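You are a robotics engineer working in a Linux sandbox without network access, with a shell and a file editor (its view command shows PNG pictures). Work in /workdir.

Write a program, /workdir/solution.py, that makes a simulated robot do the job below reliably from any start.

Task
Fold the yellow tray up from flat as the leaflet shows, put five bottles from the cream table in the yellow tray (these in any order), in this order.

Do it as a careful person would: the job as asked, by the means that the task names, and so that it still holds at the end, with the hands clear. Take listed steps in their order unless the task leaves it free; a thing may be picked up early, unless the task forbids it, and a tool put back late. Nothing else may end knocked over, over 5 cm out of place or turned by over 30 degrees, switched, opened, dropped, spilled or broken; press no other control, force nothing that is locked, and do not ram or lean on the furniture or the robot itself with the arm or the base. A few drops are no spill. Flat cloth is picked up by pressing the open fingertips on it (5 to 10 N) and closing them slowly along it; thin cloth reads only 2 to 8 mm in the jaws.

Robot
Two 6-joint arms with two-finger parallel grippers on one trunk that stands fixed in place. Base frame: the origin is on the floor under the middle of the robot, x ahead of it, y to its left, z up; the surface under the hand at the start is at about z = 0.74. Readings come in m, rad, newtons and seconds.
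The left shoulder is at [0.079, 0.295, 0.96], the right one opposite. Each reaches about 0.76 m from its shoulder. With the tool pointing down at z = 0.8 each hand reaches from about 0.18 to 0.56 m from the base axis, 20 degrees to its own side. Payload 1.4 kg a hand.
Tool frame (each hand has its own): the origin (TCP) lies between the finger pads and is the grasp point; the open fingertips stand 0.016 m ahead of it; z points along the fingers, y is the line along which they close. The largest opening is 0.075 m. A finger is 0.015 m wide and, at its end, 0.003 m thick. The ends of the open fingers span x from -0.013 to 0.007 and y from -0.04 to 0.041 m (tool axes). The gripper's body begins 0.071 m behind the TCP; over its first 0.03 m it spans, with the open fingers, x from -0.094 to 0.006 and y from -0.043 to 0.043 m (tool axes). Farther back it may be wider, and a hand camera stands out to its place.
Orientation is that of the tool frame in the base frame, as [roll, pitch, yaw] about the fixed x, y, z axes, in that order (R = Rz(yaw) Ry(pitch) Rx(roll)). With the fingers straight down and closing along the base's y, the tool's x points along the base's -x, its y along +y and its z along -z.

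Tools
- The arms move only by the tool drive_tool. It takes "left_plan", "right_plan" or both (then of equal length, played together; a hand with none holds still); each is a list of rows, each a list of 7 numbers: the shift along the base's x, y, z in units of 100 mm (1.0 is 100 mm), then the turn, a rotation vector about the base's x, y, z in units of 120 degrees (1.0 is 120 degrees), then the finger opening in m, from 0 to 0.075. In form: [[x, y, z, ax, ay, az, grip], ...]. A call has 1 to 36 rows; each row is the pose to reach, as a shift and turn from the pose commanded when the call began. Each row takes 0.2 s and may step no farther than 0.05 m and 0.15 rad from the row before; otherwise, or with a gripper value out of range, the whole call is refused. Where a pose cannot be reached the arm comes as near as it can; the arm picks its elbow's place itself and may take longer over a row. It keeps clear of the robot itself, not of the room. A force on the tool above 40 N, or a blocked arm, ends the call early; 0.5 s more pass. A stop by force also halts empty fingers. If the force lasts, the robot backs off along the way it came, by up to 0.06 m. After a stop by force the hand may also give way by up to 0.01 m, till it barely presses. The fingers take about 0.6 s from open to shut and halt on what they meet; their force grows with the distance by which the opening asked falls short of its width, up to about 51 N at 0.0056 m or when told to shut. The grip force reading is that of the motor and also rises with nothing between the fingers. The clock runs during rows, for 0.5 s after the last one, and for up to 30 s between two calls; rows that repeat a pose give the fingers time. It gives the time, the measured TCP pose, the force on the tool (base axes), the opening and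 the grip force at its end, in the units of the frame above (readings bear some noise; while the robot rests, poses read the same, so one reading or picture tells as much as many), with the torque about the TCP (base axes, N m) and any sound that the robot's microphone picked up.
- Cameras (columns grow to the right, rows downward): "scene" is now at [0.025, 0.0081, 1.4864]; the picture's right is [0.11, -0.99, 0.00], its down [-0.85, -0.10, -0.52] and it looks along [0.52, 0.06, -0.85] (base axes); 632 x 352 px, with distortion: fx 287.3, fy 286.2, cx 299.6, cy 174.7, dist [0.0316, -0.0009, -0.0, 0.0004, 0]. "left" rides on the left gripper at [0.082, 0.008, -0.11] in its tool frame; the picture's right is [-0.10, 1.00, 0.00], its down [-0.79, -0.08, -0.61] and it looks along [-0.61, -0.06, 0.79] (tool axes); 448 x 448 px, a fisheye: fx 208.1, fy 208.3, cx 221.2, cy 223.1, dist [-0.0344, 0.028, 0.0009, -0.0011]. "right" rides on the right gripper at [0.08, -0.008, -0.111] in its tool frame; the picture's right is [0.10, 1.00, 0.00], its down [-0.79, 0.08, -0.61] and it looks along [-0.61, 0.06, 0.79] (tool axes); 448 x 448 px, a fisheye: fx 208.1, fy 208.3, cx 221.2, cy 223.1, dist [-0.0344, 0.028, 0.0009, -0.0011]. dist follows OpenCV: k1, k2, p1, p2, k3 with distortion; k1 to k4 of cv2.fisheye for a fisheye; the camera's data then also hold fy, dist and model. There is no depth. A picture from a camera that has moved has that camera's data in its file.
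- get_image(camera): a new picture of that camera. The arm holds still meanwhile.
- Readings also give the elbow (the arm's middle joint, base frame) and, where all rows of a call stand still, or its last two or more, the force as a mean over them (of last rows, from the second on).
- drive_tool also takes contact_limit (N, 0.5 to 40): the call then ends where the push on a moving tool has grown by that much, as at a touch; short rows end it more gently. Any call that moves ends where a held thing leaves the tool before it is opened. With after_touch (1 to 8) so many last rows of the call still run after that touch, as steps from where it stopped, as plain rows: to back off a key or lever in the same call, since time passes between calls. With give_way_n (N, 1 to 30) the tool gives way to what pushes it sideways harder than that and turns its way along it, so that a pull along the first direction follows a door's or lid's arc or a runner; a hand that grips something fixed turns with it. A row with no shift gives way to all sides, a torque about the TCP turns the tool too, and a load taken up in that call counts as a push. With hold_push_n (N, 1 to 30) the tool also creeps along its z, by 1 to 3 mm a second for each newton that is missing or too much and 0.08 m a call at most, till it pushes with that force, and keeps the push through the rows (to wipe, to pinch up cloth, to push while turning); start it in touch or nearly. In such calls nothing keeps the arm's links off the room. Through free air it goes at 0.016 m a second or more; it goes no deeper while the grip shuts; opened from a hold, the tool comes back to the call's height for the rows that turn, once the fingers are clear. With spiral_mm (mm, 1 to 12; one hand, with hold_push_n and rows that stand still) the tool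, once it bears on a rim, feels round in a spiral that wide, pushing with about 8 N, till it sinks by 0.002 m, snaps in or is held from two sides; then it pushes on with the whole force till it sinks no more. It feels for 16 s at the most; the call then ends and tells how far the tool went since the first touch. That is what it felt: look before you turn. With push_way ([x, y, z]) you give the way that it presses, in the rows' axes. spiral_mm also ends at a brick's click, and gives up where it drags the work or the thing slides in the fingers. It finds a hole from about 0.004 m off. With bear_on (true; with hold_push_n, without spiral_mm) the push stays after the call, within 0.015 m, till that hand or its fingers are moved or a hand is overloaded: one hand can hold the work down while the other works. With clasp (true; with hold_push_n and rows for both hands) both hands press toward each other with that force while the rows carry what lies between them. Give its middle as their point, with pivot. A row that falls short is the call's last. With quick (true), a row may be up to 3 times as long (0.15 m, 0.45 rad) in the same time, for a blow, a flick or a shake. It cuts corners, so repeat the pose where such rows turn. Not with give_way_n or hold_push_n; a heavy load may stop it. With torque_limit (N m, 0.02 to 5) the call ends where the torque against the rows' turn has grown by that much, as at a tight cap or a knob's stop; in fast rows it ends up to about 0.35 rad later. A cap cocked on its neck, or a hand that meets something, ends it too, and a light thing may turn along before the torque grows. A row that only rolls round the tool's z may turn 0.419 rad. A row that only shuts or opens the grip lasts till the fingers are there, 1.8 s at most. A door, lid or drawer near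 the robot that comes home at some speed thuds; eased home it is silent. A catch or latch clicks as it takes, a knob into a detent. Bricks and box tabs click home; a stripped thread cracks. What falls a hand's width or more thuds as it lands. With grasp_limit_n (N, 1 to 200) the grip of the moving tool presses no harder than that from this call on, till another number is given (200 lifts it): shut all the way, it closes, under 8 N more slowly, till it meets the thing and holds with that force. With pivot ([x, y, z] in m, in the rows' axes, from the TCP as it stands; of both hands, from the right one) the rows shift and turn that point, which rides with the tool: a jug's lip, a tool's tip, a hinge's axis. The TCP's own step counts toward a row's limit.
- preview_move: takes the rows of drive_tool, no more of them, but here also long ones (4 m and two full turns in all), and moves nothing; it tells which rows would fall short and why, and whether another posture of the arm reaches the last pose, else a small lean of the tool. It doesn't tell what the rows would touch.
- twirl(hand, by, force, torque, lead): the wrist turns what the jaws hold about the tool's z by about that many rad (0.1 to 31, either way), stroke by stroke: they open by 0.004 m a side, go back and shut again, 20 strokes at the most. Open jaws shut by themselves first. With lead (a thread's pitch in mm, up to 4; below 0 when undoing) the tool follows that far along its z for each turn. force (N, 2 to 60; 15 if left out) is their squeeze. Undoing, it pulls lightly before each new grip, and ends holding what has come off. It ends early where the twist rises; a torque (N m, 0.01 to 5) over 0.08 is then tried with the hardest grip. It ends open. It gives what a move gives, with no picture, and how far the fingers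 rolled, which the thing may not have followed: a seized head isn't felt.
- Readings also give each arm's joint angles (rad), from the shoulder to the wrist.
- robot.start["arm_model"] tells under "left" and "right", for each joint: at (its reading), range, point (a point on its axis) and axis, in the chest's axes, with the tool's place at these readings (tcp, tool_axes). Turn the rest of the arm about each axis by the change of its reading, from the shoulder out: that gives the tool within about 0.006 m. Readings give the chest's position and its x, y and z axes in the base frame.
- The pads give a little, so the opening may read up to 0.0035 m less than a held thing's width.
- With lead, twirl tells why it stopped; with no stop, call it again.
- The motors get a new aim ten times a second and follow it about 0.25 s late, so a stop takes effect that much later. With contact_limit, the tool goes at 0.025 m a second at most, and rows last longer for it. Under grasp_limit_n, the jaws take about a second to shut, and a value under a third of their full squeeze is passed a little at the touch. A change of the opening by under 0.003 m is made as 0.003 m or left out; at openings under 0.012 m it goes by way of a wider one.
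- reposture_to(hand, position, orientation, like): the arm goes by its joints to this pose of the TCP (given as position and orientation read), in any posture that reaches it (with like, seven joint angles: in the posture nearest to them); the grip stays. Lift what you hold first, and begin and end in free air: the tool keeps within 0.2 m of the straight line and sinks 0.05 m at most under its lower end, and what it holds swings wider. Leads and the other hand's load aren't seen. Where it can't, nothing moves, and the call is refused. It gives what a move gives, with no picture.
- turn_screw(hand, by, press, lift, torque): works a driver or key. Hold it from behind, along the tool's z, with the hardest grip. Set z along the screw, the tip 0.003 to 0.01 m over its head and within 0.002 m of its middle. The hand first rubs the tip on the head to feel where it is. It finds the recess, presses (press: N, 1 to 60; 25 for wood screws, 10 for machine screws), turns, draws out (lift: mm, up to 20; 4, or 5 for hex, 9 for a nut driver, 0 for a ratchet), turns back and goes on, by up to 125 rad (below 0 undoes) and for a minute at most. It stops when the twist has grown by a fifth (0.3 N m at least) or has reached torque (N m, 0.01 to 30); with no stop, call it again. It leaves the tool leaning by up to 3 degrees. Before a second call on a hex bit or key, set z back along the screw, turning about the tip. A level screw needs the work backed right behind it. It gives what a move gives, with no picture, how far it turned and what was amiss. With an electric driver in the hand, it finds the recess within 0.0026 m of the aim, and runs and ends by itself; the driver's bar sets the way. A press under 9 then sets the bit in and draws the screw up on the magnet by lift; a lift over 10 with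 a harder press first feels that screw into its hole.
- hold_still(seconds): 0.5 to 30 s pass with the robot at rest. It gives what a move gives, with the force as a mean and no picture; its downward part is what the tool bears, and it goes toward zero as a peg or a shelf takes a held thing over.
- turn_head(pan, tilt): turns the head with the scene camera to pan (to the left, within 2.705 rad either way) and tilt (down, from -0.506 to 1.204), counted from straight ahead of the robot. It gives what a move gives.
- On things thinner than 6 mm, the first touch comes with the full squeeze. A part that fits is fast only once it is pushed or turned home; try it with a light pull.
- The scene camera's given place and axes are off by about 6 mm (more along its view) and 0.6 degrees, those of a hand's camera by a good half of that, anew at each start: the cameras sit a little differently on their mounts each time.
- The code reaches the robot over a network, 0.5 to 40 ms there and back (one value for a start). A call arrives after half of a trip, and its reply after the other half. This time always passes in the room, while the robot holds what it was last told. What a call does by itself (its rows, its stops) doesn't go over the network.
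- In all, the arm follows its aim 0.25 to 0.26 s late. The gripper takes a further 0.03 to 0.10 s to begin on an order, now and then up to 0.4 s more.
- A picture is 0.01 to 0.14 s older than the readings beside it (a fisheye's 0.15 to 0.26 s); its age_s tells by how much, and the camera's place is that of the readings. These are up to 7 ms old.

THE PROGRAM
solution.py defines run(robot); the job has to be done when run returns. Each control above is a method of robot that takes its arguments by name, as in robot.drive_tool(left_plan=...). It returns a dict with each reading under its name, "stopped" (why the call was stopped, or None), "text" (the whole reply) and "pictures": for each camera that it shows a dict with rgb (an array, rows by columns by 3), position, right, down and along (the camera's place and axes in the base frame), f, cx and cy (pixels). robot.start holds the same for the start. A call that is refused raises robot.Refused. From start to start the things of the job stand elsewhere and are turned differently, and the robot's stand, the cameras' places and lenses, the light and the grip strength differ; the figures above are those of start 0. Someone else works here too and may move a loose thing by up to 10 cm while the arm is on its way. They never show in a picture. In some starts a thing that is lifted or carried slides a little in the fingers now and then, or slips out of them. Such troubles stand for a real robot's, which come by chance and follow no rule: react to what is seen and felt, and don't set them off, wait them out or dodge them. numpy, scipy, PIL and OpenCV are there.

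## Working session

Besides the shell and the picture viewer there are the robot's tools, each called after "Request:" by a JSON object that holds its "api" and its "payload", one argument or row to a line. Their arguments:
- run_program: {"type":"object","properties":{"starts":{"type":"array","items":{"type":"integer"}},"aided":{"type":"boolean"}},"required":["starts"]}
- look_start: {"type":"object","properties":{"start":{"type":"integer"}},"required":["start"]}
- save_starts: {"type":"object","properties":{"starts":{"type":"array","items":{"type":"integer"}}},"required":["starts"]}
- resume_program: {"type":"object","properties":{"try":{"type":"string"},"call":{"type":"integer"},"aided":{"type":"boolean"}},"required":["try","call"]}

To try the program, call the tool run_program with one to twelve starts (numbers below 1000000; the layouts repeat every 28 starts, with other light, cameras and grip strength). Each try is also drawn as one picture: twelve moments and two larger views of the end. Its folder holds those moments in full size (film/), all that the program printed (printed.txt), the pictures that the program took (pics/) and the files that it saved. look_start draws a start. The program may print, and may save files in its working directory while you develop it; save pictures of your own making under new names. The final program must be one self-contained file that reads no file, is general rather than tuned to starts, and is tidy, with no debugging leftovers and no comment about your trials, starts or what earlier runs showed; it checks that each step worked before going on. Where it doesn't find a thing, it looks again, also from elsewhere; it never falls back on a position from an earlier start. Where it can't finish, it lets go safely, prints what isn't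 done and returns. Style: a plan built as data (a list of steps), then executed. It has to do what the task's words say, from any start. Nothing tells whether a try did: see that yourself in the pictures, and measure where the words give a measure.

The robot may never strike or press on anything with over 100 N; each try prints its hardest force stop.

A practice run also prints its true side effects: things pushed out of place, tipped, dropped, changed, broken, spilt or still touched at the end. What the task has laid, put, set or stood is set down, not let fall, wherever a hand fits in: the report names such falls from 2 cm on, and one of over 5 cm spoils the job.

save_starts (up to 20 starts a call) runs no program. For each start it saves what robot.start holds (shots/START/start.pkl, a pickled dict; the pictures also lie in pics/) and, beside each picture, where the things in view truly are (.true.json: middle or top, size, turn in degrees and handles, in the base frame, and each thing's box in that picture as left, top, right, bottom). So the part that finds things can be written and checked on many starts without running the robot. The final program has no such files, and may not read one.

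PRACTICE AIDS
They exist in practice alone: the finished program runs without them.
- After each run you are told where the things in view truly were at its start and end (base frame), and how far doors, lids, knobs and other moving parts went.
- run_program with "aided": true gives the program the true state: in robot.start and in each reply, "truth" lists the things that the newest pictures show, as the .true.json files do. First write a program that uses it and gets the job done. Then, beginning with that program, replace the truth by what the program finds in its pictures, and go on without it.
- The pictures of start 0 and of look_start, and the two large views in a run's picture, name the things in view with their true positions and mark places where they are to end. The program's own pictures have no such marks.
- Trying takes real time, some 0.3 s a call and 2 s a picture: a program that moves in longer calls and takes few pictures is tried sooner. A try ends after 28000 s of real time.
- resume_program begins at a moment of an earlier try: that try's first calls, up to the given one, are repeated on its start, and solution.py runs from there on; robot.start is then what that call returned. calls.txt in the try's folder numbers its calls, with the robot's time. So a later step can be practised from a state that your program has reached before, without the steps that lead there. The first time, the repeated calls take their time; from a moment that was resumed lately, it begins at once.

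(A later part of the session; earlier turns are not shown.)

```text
truly, at the start (base frame, m): yellow tray middle [0.509, 0.078, 0.741], turned -82.0 degrees; bottle middle [0.464, 0.362, 0.778], turned 93.0 degrees; yellow tray inside top [0.513, 0.078, 0.743], turned -82.0 degrees; bottle middle [0.58, -0.164, 0.778], turned -50.0 degrees; bottle middle [0.397, 0.402, 0.778], turned -74.0 degrees; bottle middle [0.449, -0.181, 0.778], turned -163.0 degrees; bottle middle [0.565, 0.295, 0.778], turned -25.0 degrees; yellow tray left front ear middle [0.398, 0.204, 0.741], turned to 0.0 degrees (shut 90.0, open 0.0); yellow tray right front ear middle [0.437, -0.074, 0.741], turned to 0.0 degrees (shut 90.0, open 0.0); yellow tray left wall top middle [0.486, 0.241, 0.741], turned to 0.0 degrees (shut 90.0, open 0.0); yellow tray left inner wall middle [0.482, 0.268, 0.741], turned to 0.0 degrees (shut 90.0, open 0.0); yellow tray left outer wall middle [0.49, 0.214, 0.741], turned to 0.0 degrees (shut 90.0, open 0.0); yellow tray front wall middle [0.416, 0.065, 0.741], turned to 0.0 degrees (shut 90.0, open 0.0); yellow tray right outer wall middle [0.528, -0.059, 0.741], turned to 0.0 degrees (shut 90.0, open 0.0); yellow tray right wall top middle [0.532, -0.086, 0.741], turned to 0.0 degrees (shut 90.0, open 0.0); yellow tray right inner wall middle [0.535, -0.112, 0.741], turned to 0.0 degrees (shut 90.0, open 0.0)
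truly, at the end (base frame, m): yellow tray middle [0.408, 0.069, 0.741], turned -81.0 degrees; bottle middle [0.423, 0.14, 0.781], turned -69.0 degrees; yellow tray inside top [0.412, 0.07, 0.743], turned -81.0 degrees; bottle middle [0.444, 0.009, 0.781], turned 159.0 degrees; bottle middle [0.408, 0.066, 0.781], turned -26.0 degrees; bottle middle [0.372, 0.129, 0.781], turned -65.0 degrees; bottle middle [0.39, -0.002, 0.781], turned 99.0 degrees; deer card middle [0.353, -0.402, 0.824], turned -90.0 degrees; yellow tray left wall top middle [0.392, 0.178, 0.79], turned to 89.9 degrees (shut 90.0, open 0.0); yellow tray left outer wall middle [0.391, 0.182, 0.766], turned to 89.4 degrees (shut 90.0, open 0.0); yellow tray left inner wall middle [0.392, 0.174, 0.766], turned to 89.3 degrees (shut 90.0, open 0.0); fish card middle [0.415, -0.48, 0.824], turned -90.0 degrees; yellow tray front wall middle [0.34, 0.059, 0.766], turned to 90.6 degrees (shut 90.0, open 0.0); yellow tray right wall top middle [0.425, -0.04, 0.79], turned to 89.8 degrees (shut 90.0, open 0.0); yellow tray right outer wall middle [0.425, -0.043, 0.766], turned to 89.4 degrees (shut 90.0, open 0.0); yellow tray right inner wall middle [0.424, -0.036, 0.766], turned to 89.4 degrees (shut 90.0, open 0.0)
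truly, parts that move: yellow tray left front ear turns from 90 (shut) to 0 (open) degrees: 0 at the start, 0 to 132.7 on the way, 89.6 at the end; yellow tray right front ear turns from 90 (shut) to 0 (open) degrees: 0 at the start, 0 to 130.5 on the way, 89.6 at the end; yellow tray left wall top turns from 90 (shut) to 0 (open) degrees: 0 at the start, 0 to 99.3 on the way, 89.9 at the end; yellow tray left inner wall turns from 90 (shut) to 0 (open) degrees: 0 at the start, 0 to 111.7 on the way, 89.3 at the end; yellow tray left outer wall turns from 90 (shut) to 0 (open) degrees: 0 at the start, 0 to 90.7 on the way, 89.4 at the end; yellow tray front wall turns from 90 (shut) to 0 (open) degrees: 0 at the start, 0 to 91.6 on the way, 90.6 at the end; yellow tray right outer wall turns from 90 (shut) to 0 (open) degrees: 0 at the start, 0 to 90.6 on the way, 89.4 at the end; yellow tray right wall top turns from 90 (shut) to 0 (open) degrees: 0 at the start, 0 to 99.9 on the way, 89.8 at the end

start 52: the program ran to its end; ended at 912 s after 352 calls; force stops 0; side effects: none; picture: runs/095_start52/film.png
truly, at the start (base frame, m): yellow tray middle [0.45, 0.137, 0.741], turned -101.0 degrees; bottle middle [0.513, 0.458, 0.778], turned -32.0 degrees; yellow tray inside top [0.454, 0.136, 0.743], turned -101.0 degrees; bottle middle [0.386, 0.404, 0.778], turned -107.0 degrees; bottle middle [0.415, -0.172, 0.778], turned -176.0 degrees; bottle middle [0.666, 0.359, 0.778], turned 114.0 degrees; bottle middle [0.537, -0.192, 0.778], turned -89.0 degrees; yellow tray right front ear middle [0.333, 0.017, 0.741], turned to 0.0 degrees (shut 90.0, open 0.0); yellow tray left front ear middle [0.387, 0.293, 0.741], turned to 0.0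 degrees (shut 90.0, open 0.0); yellow tray front wall middle [0.359, 0.155, 0.741], turned to 0.0 degrees (shut 90.0, open 0.0); yellow tray right inner wall middle [0.413, -0.051, 0.741], turned to 0.0 degrees (shut 90.0, open 0.0); yellow tray right wall top middle [0.418, -0.025, 0.741], turned to 0.0 degrees (shut 90.0, open 0.0); yellow tray right outer wall middle [0.424, 0.002, 0.741], turned to 0.0 degrees (shut 90.0, open 0.0); yellow tray left outer wall middle [0.477, 0.272, 0.741], turned to 0.0 degrees (shut 90.0, open 0.0); yellow tray left wall top middle [0.482, 0.299, 0.741], turned to 0.0 degrees (shut 90.0, open 0.0); yellow tray left inner wall middle [0.488, 0.325, 0.741], turned to 0.0 degrees (shut 90.0, open 0.0)
truly, at the end (base frame, m): yellow tray middle [0.436, 0.12, 0.741], turned -103.0 degrees; bottle middle [0.426, 0.186, 0.781], turned -132.0 degrees; yellow tray inside top [0.44, 0.119, 0.743], turned -103.0 degrees; bottle middle [0.394, 0.059, 0.781], turned 157.0 degrees; bottle middle [0.437, 0.123, 0.781], turned -66.0 degrees; bottle middle [0.446, 0.053, 0.781], turned -89.0 degrees; bottle middle [0.478, 0.181, 0.781], turned 85.0 degrees; deer card middle [0.403, -0.352, 0.824], turned -90.0 degrees; yellow tray left wall top middle [0.461, 0.227, 0.789], turned to 92.1 degrees (shut 90.0, open 0.0); yellow tray front wall middle [0.369, 0.136, 0.766], turned to 90.6 degrees (shut 90.0, open 0.0); yellow tray left inner wall middle [0.46, 0.224, 0.766], turned to 87.1 degrees (shut 90.0, open 0.0); yellow tray left outer wall middle [0.462, 0.231, 0.766], turned to 89.4 degrees (shut 90.0, open 0.0); fish card middle [0.465, -0.43, 0.824], turned -90.0 degrees; yellow tray right wall top middle [0.411, 0.013, 0.79], turned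 to 89.5 degrees (shut 90.0, open 0.0); yellow tray back wall middle [0.503, 0.104, 0.766], turned to 89.4 degrees (shut 90.0, open 0.0); yellow tray right outer wall middle [0.41, 0.01, 0.766], turned to 89.4 degrees (shut 90.0, open 0.0)
truly, parts that move: yellow tray right front ear turns from 90 (shut) to 0 (open) degrees: 0 at the start, 0 to 130.6 on the way, 89.6 at the end; yellow tray left front ear turns from 90 (shut) to 0 (open) degrees: 0 at the start, 0 to 133.3 on the way, 89.6 at the end; yellow tray front wall turns from 90 (shut) to 0 (open) degrees: 0 at the start, -0.1 to 91.7 on the way, 90.6 at the end; yellow tray right inner wall turns from 90 (shut) to 0 (open) degrees: 0 at the start, 0 to 98.1 on the way, 89.6 at the end; yellow tray right wall top turns from 90 (shut) to 0 (open) degrees: 0 at the start, 0 to 100 on the way, 89.5 at the end; yellow tray right outer wall turns from 90 (shut) to 0 (open) degrees: 0 at the start, 0 to 90.6 on the way, 89.4 at the end; yellow tray left outer wall turns from 90 (shut) to 0 (open) degrees: 0 at the start, -0.3 to 90.6 on the way, 89.4 at the end; yellow tray left wall top turns from 90 (shut) to 0 (open) degrees: 0 at the start, -0.1 to 99.5 on the way, 92.1 at the end

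start 53: the program ran to its end; ended at 947 s after 370 calls; force stops 0; side effects: sand bottle was dropped, not set down; bottle was let fall 6 cm into its place; picture: runs/095_start53/film.png
truly, at the start (base frame, m): yellow tray middle [0.544, 0.22, 0.741], turned 113.0 degrees; bottle middle [0.679, 0.47, 0.778], turned 65.0 degrees; yellow tray inside top [0.54, 0.218, 0.743], turned 113.0 degrees; bottle middle [0.489, -0.06, 0.778], turned -156.0 degrees; bottle middle [0.669, 0.396, 0.778], turned -13.0 degrees; bottle middle [0.611, -0.093, 0.778], turned -96.0 degrees; bottle middle [0.515, 0.504, 0.778], turned -96.0 degrees; yellow tray right back ear middle [0.404, 0.313, 0.741], turned to 0.0 degrees (shut 90.0, open 0.0); yellow tray back wall middle [0.458, 0.184, 0.741], turned to 0.0 degrees (shut 90.0, open 0.0); yellow tray right outer wall middle [0.49, 0.346, 0.741], turned to 0.0 degrees (shut 90.0, open 0.0); yellow tray right wall top middle [0.48, 0.372, 0.741], turned to 0.0 degrees (shut 90.0, open 0.0); yellow tray right inner wall middle [0.469, 0.396, 0.741], turned to 0.0 degrees (shut 90.0, open 0.0); yellow tray left back ear middle [0.514, 0.055, 0.741], turned to 0.0 degrees (shut 90.0, open 0.0); deer card middle [0.453, -0.302, 0.824], turned -90.0 degrees; yellow tray right front ear middle [0.574, 0.385, 0.741], turned to 0.0 degrees (shut 90.0, open 0.0); yellow tray left outer wall middle [0.597, 0.093, 0.741], turned to 0.0 degrees (shut 90.0, open 0.0)
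truly, at the end (base frame, m): yellow tray middle [0.49, 0.102, 0.741], turned 82.0 degrees; bottle middle [0.458, -0.178, 0.759], turned -171.0 degrees; yellow tray inside top [0.486, 0.102, 0.743], turned 82.0 degrees; bottle middle [0.452, 0.043, 0.781], turned -118.0 degrees; bottle middle [0.472, 0.172, 0.781], turned -109.0 degrees; bottle middle [0.524, 0.17, 0.781], turned -23.0 degrees; bottle middle [0.504, 0.034, 0.781], turned 50.0 degrees; deer card middle [0.453, -0.302, 0.824], turned -90.0 degrees; yellow tray right wall top middle [0.505, 0.211, 0.789], turned to 90.9 degrees (shut 90.0, open 0.0); yellow tray back wall middle [0.422, 0.111, 0.766], turned to 89.4 degrees (shut 90.0, open 0.0); fish card middle [0.515, -0.38, 0.824], turned -90.0 degrees; yellow tray right inner wall middle [0.504, 0.207, 0.766], turned to 88.3 degrees (shut 90.0, open 0.0); yellow tray left wall top middle [0.476, -0.008, 0.789], turned to 90.8 degrees (shut 90.0, open 0.0); car card middle [0.571, -0.458, 0.824], turned -90.0 degrees; yellow tray front wall middle [0.559, 0.093, 0.766], turned to 89.4 degrees (shut 90.0, open 0.0); yellow tray left outer wall middle [0.475, -0.011, 0.766], turned to 89.4 degrees (shut 90.0, open 0.0)
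truly, parts that move: yellow tray right back ear turns from 90 (shut) to 0 (open) degrees: 0 at the start, 0 to 134.3 on the way, 89.6 at the end; yellow tray back wall turns from 90 (shut) to 0 (open) degrees: 0 at the start, 0 to 92.2 on the way, 89.4 at the end; yellow tray right outer wall turns from 90 (shut) to 0 (open) degrees: 0 at the start, -0.1 to 90.8 on the way, 89.4 at the end; yellow tray right wall top turns from 90 (shut) to 0 (open) degrees: 0 at the start, 0 to 99.6 on the way, 90.9 at the end; yellow tray right inner wall turns from 90 (shut) to 0 (open) degrees: 0 at the start, 0 to 105.9 on the way, 88.3 at the end; yellow tray left back ear turns from 90 (shut) to 0 (open) degrees: 0 at the start, 0 to 128.2 on the way, 89.6 at the end; yellow tray right front ear turns from 90 (shut) to 0 (open) degrees: 0 at the start, -2.4 to 136.6 on the way, 89.6 at the end; yellow tray left outer wall turns from 90 (shut) to 0 (open) degrees: 0 at the start, -0.1 to 90.6 on the way, 89.4 at the end

start 57: the program ran to its end; ended at 895 s after 362 calls; force stops 0; side effects: none; picture: runs/095_start57/film.png
truly, at the start (base frame, m): yellow tray middle [0.394, 0.155, 0.741], turned -106.0 degrees; bottle middle [0.4, -0.096, 0.778], turned -172.0 degrees; yellow tray inside top [0.398, 0.154, 0.743], turned -106.0 degrees; bottle middle [0.333, -0.139, 0.778], turned -66.0 degrees; bottle middle [0.457, 0.503, 0.778], turned 117.0 degrees; bottle middle [0.379, 0.495, 0.778], turned 34.0 degrees; bottle middle [0.329, 0.424, 0.778], turned -64.0 degrees; yellow tray right front ear middle [0.267, 0.046, 0.741], turned to 0.0 degrees (shut 90.0, open 0.0); yellow tray right inner wall middle [0.341, -0.029, 0.741], turned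 to 0.0 degrees (shut 90.0, open 0.0); yellow tray right wall top middle [0.349, -0.003, 0.741], turned to 0.0 degrees (shut 90.0, open 0.0); yellow tray right outer wall middle [0.356, 0.023, 0.741], turned to 0.0 degrees (shut 90.0, open 0.0); yellow tray left front ear middle [0.345, 0.316, 0.741], turned to 0.0 degrees (shut 90.0, open 0.0); yellow tray right back ear middle [0.444, -0.005, 0.741], turned to 0.0 degrees (shut 90.0, open 0.0); yellow tray front wall middle [0.305, 0.181, 0.741], turned to 0.0 degrees (shut 90.0, open 0.0); yellow tray left wall top middle [0.44, 0.314, 0.741], turned to 0.0 degrees (shut 90.0, open 0.0); yellow tray left inner wall middle [0.448, 0.339, 0.741], turned to 0.0 degrees (shut 90.0, open 0.0)
truly, at the end (base frame, m): yellow tray middle [0.362, 0.158, 0.741], turned -94.0 degrees; bottle middle [0.34, 0.223, 0.781], turned -76.0 degrees; yellow tray inside top [0.366, 0.158, 0.743], turned -94.0 degrees; bottle middle [0.383, 0.092, 0.781], turned 145.0 degrees; bottle middle [0.333, 0.096, 0.781], turned -94.0 degrees; bottle middle [0.363, 0.157, 0.781], turned -4.0 degrees; bottle middle [0.393, 0.222, 0.781], turned 103.0 degrees; deer card middle [0.303, -0.302, 0.824], turned -90.0 degrees; yellow tray left wall top middle [0.37, 0.268, 0.789], turned to 91.6 degrees (shut 90.0, open 0.0); fish card middle [0.365, -0.38, 0.824], turned -90.0 degrees; yellow tray left inner wall middle [0.369, 0.264, 0.766], turned to 87.6 degrees (shut 90.0, open 0.0); yellow tray left outer wall middle [0.37, 0.272, 0.766], turned to 89.4 degrees (shut 90.0, open 0.0); yellow tray front wall middle [0.293, 0.163, 0.766], turned to 90.6 degrees (shut 90.0, open 0.0); car card middle [0.421, -0.458, 0.824], turned -90.0 degrees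; yellow tray back wall middle [0.431, 0.153, 0.766], turned to 89.4 degrees (shut 90.0, open 0.0); yellow tray right wall top middle [0.354, 0.048, 0.789], turned to 92.8 degrees (shut 90.0, open 0.0)
truly, parts that move: yellow tray right front ear turns from 90 (shut) to 0 (open) degrees: 0 at the start, 0 to 131.6 on the way, 89.6 at the end; yellow tray right inner wall turns from 90 (shut) to 0 (open) degrees: 0 at the start, 0 to 95.2 on the way, 86.4 at the end; yellow tray right wall top turns from 90 (shut) to 0 (open) degrees: 0 at the start, 0 to 100 on the way, 92.8 at the end; yellow tray right outer wall turns from 90 (shut) to 0 (open) degrees: 0 at the start, 0 to 90.6 on the way, 89.4 at the end; yellow tray left front ear turns from 90 (shut) to 0 (open) degrees: 0 at the start, 0 to 135.2 on the way, 89.6 at the end; yellow tray right back ear turns from 90 (shut) to 0 (open) degrees: 0 at the start, -1 to 132.8 on the way, 89.6 at the end; yellow tray front wall turns from 90 (shut) to 0 (open) degrees: 0 at the start, 0 to 92.1 on the way, 90.6 at the end; yellow tray left wall top turns from 90 (shut) to 0 (open) degrees: 0 at the start, 0 to 99.2 on the way, 91.6 at the end

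start 59: the program ran to its end; ended at 874 s after 349 calls; force stops 1, the hardest at 40 N; side effects: none; picture: runs/095_start59/film.png
truly, at the start (base frame, m): yellow tray middle [0.413, 0.193, 0.741], turned -114.0 degrees; bottle middle [0.409, 0.437, 0.778], turned -12.0 degrees; yellow tray inside top [0.417, 0.191, 0.743], turned -114.0 degrees; bottle middle [0.373, -0.139, 0.778], turned -179.0 degrees; bottle middle [0.324, 0.456, 0.778], turned -77.0 degrees; bottle middle [0.432, -0.091, 0.778], turned -85.0 degrees; bottle middle [0.511, 0.502, 0.778], turned 123.0 degrees; yellow tray right inner wall middle [0.336, 0.017, 0.741], turned to 0.0 degrees (shut 90.0, open 0.0); yellow tray right wall top middle [0.347, 0.042, 0.741], turned to 0.0 degrees (shut 90.0, open 0.0); yellow tray right front ear middle [0.273, 0.101, 0.741], turned to 0.0 degrees (shut 90.0, open 0.0); yellow tray right outer wall middle [0.358, 0.067, 0.741], turned to 0.0 degrees (shut 90.0, open 0.0); yellow tray left front ear middle [0.386, 0.358, 0.741], turned to 0.0 degrees (shut 90.0, open 0.0); yellow tray right back ear middle [0.441, 0.027, 0.741], turned to 0.0 degrees (shut 90.0, open 0.0); yellow tray front wall middle [0.328, 0.23, 0.741], turned to 0.0 degrees (shut 90.0, open 0.0); yellow tray left outer wall middle [0.469, 0.318, 0.741], turned to 0.0 degrees (shut 90.0, open 0.0); yellow tray left wall top middle [0.48, 0.343, 0.741], turned to 0.0 degrees (shut 90.0, open 0.0)
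truly, at the end (base frame, m): yellow tray middle [0.397, 0.168, 0.741], turned -105.0 degrees; bottle middle [0.387, 0.236, 0.781], turned -166.0 degrees; yellow tray inside top [0.4, 0.167, 0.743], turned -105.0 degrees; bottle middle [0.398, 0.162, 0.781], turned -77.0 degrees; bottle middle [0.407, 0.097, 0.781], turned 171.0 degrees; bottle middle [0.356, 0.11, 0.781], turned -125.0 degrees; bottle middle [0.435, 0.22, 0.781], turned 82.0 degrees; deer card middle [0.303, -0.302, 0.824], turned -90.0 degrees; fish card middle [0.365, -0.38, 0.824], turned -90.0 degrees; yellow tray front wall middle [0.33, 0.185, 0.766], turned to 90.6 degrees (shut 90.0, open 0.0); yellow tray left wall top middle [0.425, 0.274, 0.789], turned to 92.6 degrees (shut 90.0, open 0.0); yellow tray left inner wall middle [0.424, 0.27, 0.766], turned to 86.6 degrees (shut 90.0, open 0.0); yellow tray left outer wall middle [0.426, 0.277, 0.766], turned to 89.4 degrees (shut 90.0, open 0.0); car card middle [0.421, -0.458, 0.824], turned -90.0 degrees; yellow tray right wall top middle [0.368, 0.061, 0.789], turned to 92.1 degrees (shut 90.0, open 0.0); yellow tray back wall middle [0.463, 0.15, 0.766], turned to 89.4 degrees (shut 90.0, open 0.0)
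truly, parts that move: yellow tray right inner wall turns from 90 (shut) to 0 (open) degrees: 0 at the start, 0 to 109.5 on the way, 87.1 at the end; yellow tray right wall top turns from 90 (shut) to 0 (open) degrees: 0 at the start, 0 to 99.8 on the way, 92.1 at the end; yellow tray right front ear turns from 90 (shut) to 0 (open) degrees: 0 at the start, 0 to 132.8 on the way, 89.6 at the end; yellow tray right outer wall turns from 90 (shut) to 0 (open) degrees: 0 at the start, 0 to 90.6 on the way, 89.4 at the end; yellow tray left front ear turns from 90 (shut) to 0 (open) degrees: 0 at the start, 0 to 135.5 on the way, 89.6 at the end; yellow tray right back ear turns from 90 (shut) to 0 (open) degrees: 0 at the start, -1.1 to 135.2 on the way, 89.6 at the end; yellow tray front wall turns from 90 (shut) to 0 (open) degrees: 0 at the start, 0 to 91.9 on the way, 90.6 at the end; yellow tray left outer wall turns from 90 (shut) to 0 (open) degrees: 0 at the start, 0 to 90.6 on the way, 89.4 at the end

start 60: the program ran to its end; ended at 880 s after 354 calls; force stops 1, the hardest at 40 N; side effects: none; picture: runs/095_start60/film.png
truly, at the start (base frame, m): yellow tray middle [0.417, 0.146, 0.741], turned -96.0 degrees; bottle middle [0.44, 0.449, 0.778], turned 10.0 degrees; yellow tray inside top [0.421, 0.145, 0.743], turned -96.0 degrees; bottle middle [0.343, 0.416, 0.778], turned -86.0 degrees; bottle middle [0.353, -0.1, 0.778], turned -174.0 degrees; bottle middle [0.528, 0.423, 0.778], turned 106.0 degrees; bottle middle [0.603, -0.121, 0.778], turned -66.0 degrees; yellow tray right front ear middle [0.311, 0.016, 0.741], turned to 0.0 degrees (shut 90.0, open 0.0); yellow tray left front ear middle [0.341, 0.295,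 0.741], turned to 0.0 degrees (shut 90.0, open 0.0); yellow tray right outer wall middle [0.402, 0.009, 0.741], turned to 0.0 degrees (shut 90.0, open 0.0); yellow tray right wall top middle [0.399, -0.018, 0.741], turned to 0.0 degrees (shut 90.0, open 0.0); yellow tray right inner wall middle [0.397, -0.045, 0.741], turned to 0.0 degrees (shut 90.0, open 0.0); yellow tray front wall middle [0.325, 0.156, 0.741], turned to 0.0 degrees (shut 90.0, open 0.0); yellow tray left inner wall middle [0.438, 0.336, 0.741], turned to 0.0 degrees (shut 90.0, open 0.0); yellow tray left wall top middle [0.435, 0.31, 0.741], turned to 0.0 degrees (shut 90.0, open 0.0); yellow tray left outer wall middle [0.432, 0.282, 0.741], turned to 0.0 degrees (shut 90.0, open 0.0)
truly, at the end (base frame, m): yellow tray middle [0.437, 0.046, 0.741], turned -84.0 degrees; bottle middle [0.417, -0.019, 0.781], turned 173.0 degrees; yellow tray inside top [0.441, 0.046, 0.743], turned -84.0 degrees; bottle middle [0.472, -0.017, 0.781], turned -43.0 degrees; bottle middle [0.406, 0.099, 0.781], turned -97.0 degrees; bottle middle [0.435, 0.041, 0.781], turned 33.0 degrees; bottle middle [0.454, 0.106, 0.781], turned 18.0 degrees; deer card middle [0.353, -0.352, 0.824], turned -90.0 degrees; yellow tray left wall top middle [0.426, 0.156, 0.789], turned to 90.7 degrees (shut 90.0, open 0.0); fish card middle [0.415, -0.43, 0.824], turned -90.0 degrees; yellow tray left outer wall middle [0.425, 0.159, 0.766], turned to 89.4 degrees (shut 90.0, open 0.0); yellow tray left inner wall middle [0.426, 0.152, 0.766], turned to 88.4 degrees (shut 90.0, open 0.0); yellow tray right wall top middle [0.448, -0.064, 0.79], turned to 89.9 degrees (shut 90.0, open 0.0); yellow tray front wall middle [0.368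, 0.039, 0.766], turned to 90.6 degrees (shut 90.0, open 0.0); yellow tray right outer wall middle [0.448, -0.067, 0.766], turned to 89.4 degrees (shut 90.0, open 0.0); yellow tray right inner wall middle [0.448, -0.06, 0.766], turned to 89.3 degrees (shut 90.0, open 0.0)
truly, parts that move: yellow tray right front ear turns from 90 (shut) to 0 (open) degrees: 0 at the start, 0 to 131.8 on the way, 89.6 at the end; yellow tray left front ear turns from 90 (shut) to 0 (open) degrees: 0 at the start, 0 to 133.9 on the way, 89.6 at the end; yellow tray right outer wall turns from 90 (shut) to 0 (open) degrees: 0 at the start, 0 to 90.6 on the way, 89.4 at the end; yellow tray right wall top turns from 90 (shut) to 0 (open) degrees: 0 at the start, 0 to 100.1 on the way, 89.9 at the end; yellow tray right inner wall turns from 90 (shut) to 0 (open) degrees: 0 at the start, 0 to 110.7 on the way, 89.3 at the end; yellow tray front wall turns from 90 (shut) to 0 (open) degrees: 0 at the start, 0 to 92.1 on the way, 90.6 at the end; yellow tray left inner wall turns from 90 (shut) to 0 (open) degrees: 0 at the start, 0 to 108.8 on the way, 88.4 at the end; yellow tray left wall top turns from 90 (shut) to 0 (open) degrees: 0 at the start, 0 to 99.6 on the way, 90.7 at the end
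```

```bash
cd /workdir; cp -r src src_095; ls runs | grep '^095'; for d in runs/095_*; do echo "== $d"; grep -E "TROUBLE|ALL DONE|GAVE|Error|note:|FAIL|^cpu" $d/out.txt | grep -v "click, click" | sed 's/ | .*//' | cut -c1-170; done
```

```text
095_start46
095_start49
095_start50
095_start52
095_start53
095_start57
095_start59
095_start60
095_start69
095_start75
095_start79
095_start90
== runs/095_start46
ALL DONE t 808.3 mishaps 0
cpu 92 s
== runs/095_start49
ALL DONE t 810.1 mishaps 0
cpu 104 s
== runs/095_start50
ALL DONE t 846.6 mishaps 0
cpu 101 s
== runs/095_start52
!! TROUBLE 1 call 54 the ear is not between the fingers
ALL DONE t 911.7 mishaps 1
cpu 117 s
== runs/095_start53
   note: 359 ['stopped in row 7 (left hand): the held thing left the tool; the commanded pose is now the measured one']
!! TROUBLE 18 call 359 the left arm was stopped: stopped in row 7 (left hand): the held thing left the tool; the commanded pose is now the measured one
!! TROUBLE 18 call 364 no way was found to move a bottle
!! TROUBLE 18 call 367 no way was found to move a bottle
!! TROUBLE 18 call 370 no way was found to move a bottle
GAVE UP
cpu 133 s
== runs/095_start57
   note: 200 ["right hand out of reach, approached as far as the arm can: row 12 (row 12: the arm would meet the robot's body; short by 0.007 m and 0.017 rad)"]
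!! TROUBLE 9 call 200 the right arm was stopped: out of reach
   note: 294 ['stopped in row 2 (right hand): the held thing left the tool; the commanded pose is now the measured one']
ALL DONE t 895.0 mishaps 1
cpu 104 s
== runs/095_start59
   note: 76 ['stopped in row 18 (right hand): the force on the tool passed its limit at 40 N (the readings are from after the stop); the commanded pose is now the measure
!! TROUBLE 1 call 76 the left arm was stopped: stopped in row 18 (right hand): the force on the tool passed its limit at 40 N (the readings are from after the stop); the 
   note: 238 ['stopped in row 2 (left hand): the held thing left the tool; the commanded pose is now the measured one']
ALL DONE t 873.8 mishaps 1
cpu 100 s
== runs/095_start60
   note: 278 ['stopped in row 4 (right hand): the force on the tool passed its limit at 40 N (the readings are from after the stop); the commanded pose is now the measure
ALL DONE t 879.9 mishaps 0
cpu 114 s
== runs/095_start69
ALL DONE t 870.4 mishaps 0
cpu 99 s
== runs/095_start75
ALL DONE t 795.1 mishaps 0
cpu 97 s
== runs/095_start79
   note: 48 ['stopped in row 6 (left hand): the held thing left the tool; the commanded pose is now the measured one']
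!! TROUBLE 1 call 48 the left arm was stopped: stopped in row 6 (left hand): the held thing left the tool; the commanded pose is now the measured one
!! TROUBLE 1 call 73 the left hand had no room to flick
!! TROUBLE 1 call 84 the left hand had no room to flick
!! TROUBLE 1 call 95 the left hand had no room to flick
GAVE UP
cpu 80 s
== runs/095_start90
   note: 246 ['stopped in row 2 (left hand): the held thing left the tool; the commanded pose is now the measured one']
ALL DONE t 898.4 mishaps 0
cpu 110 s
```

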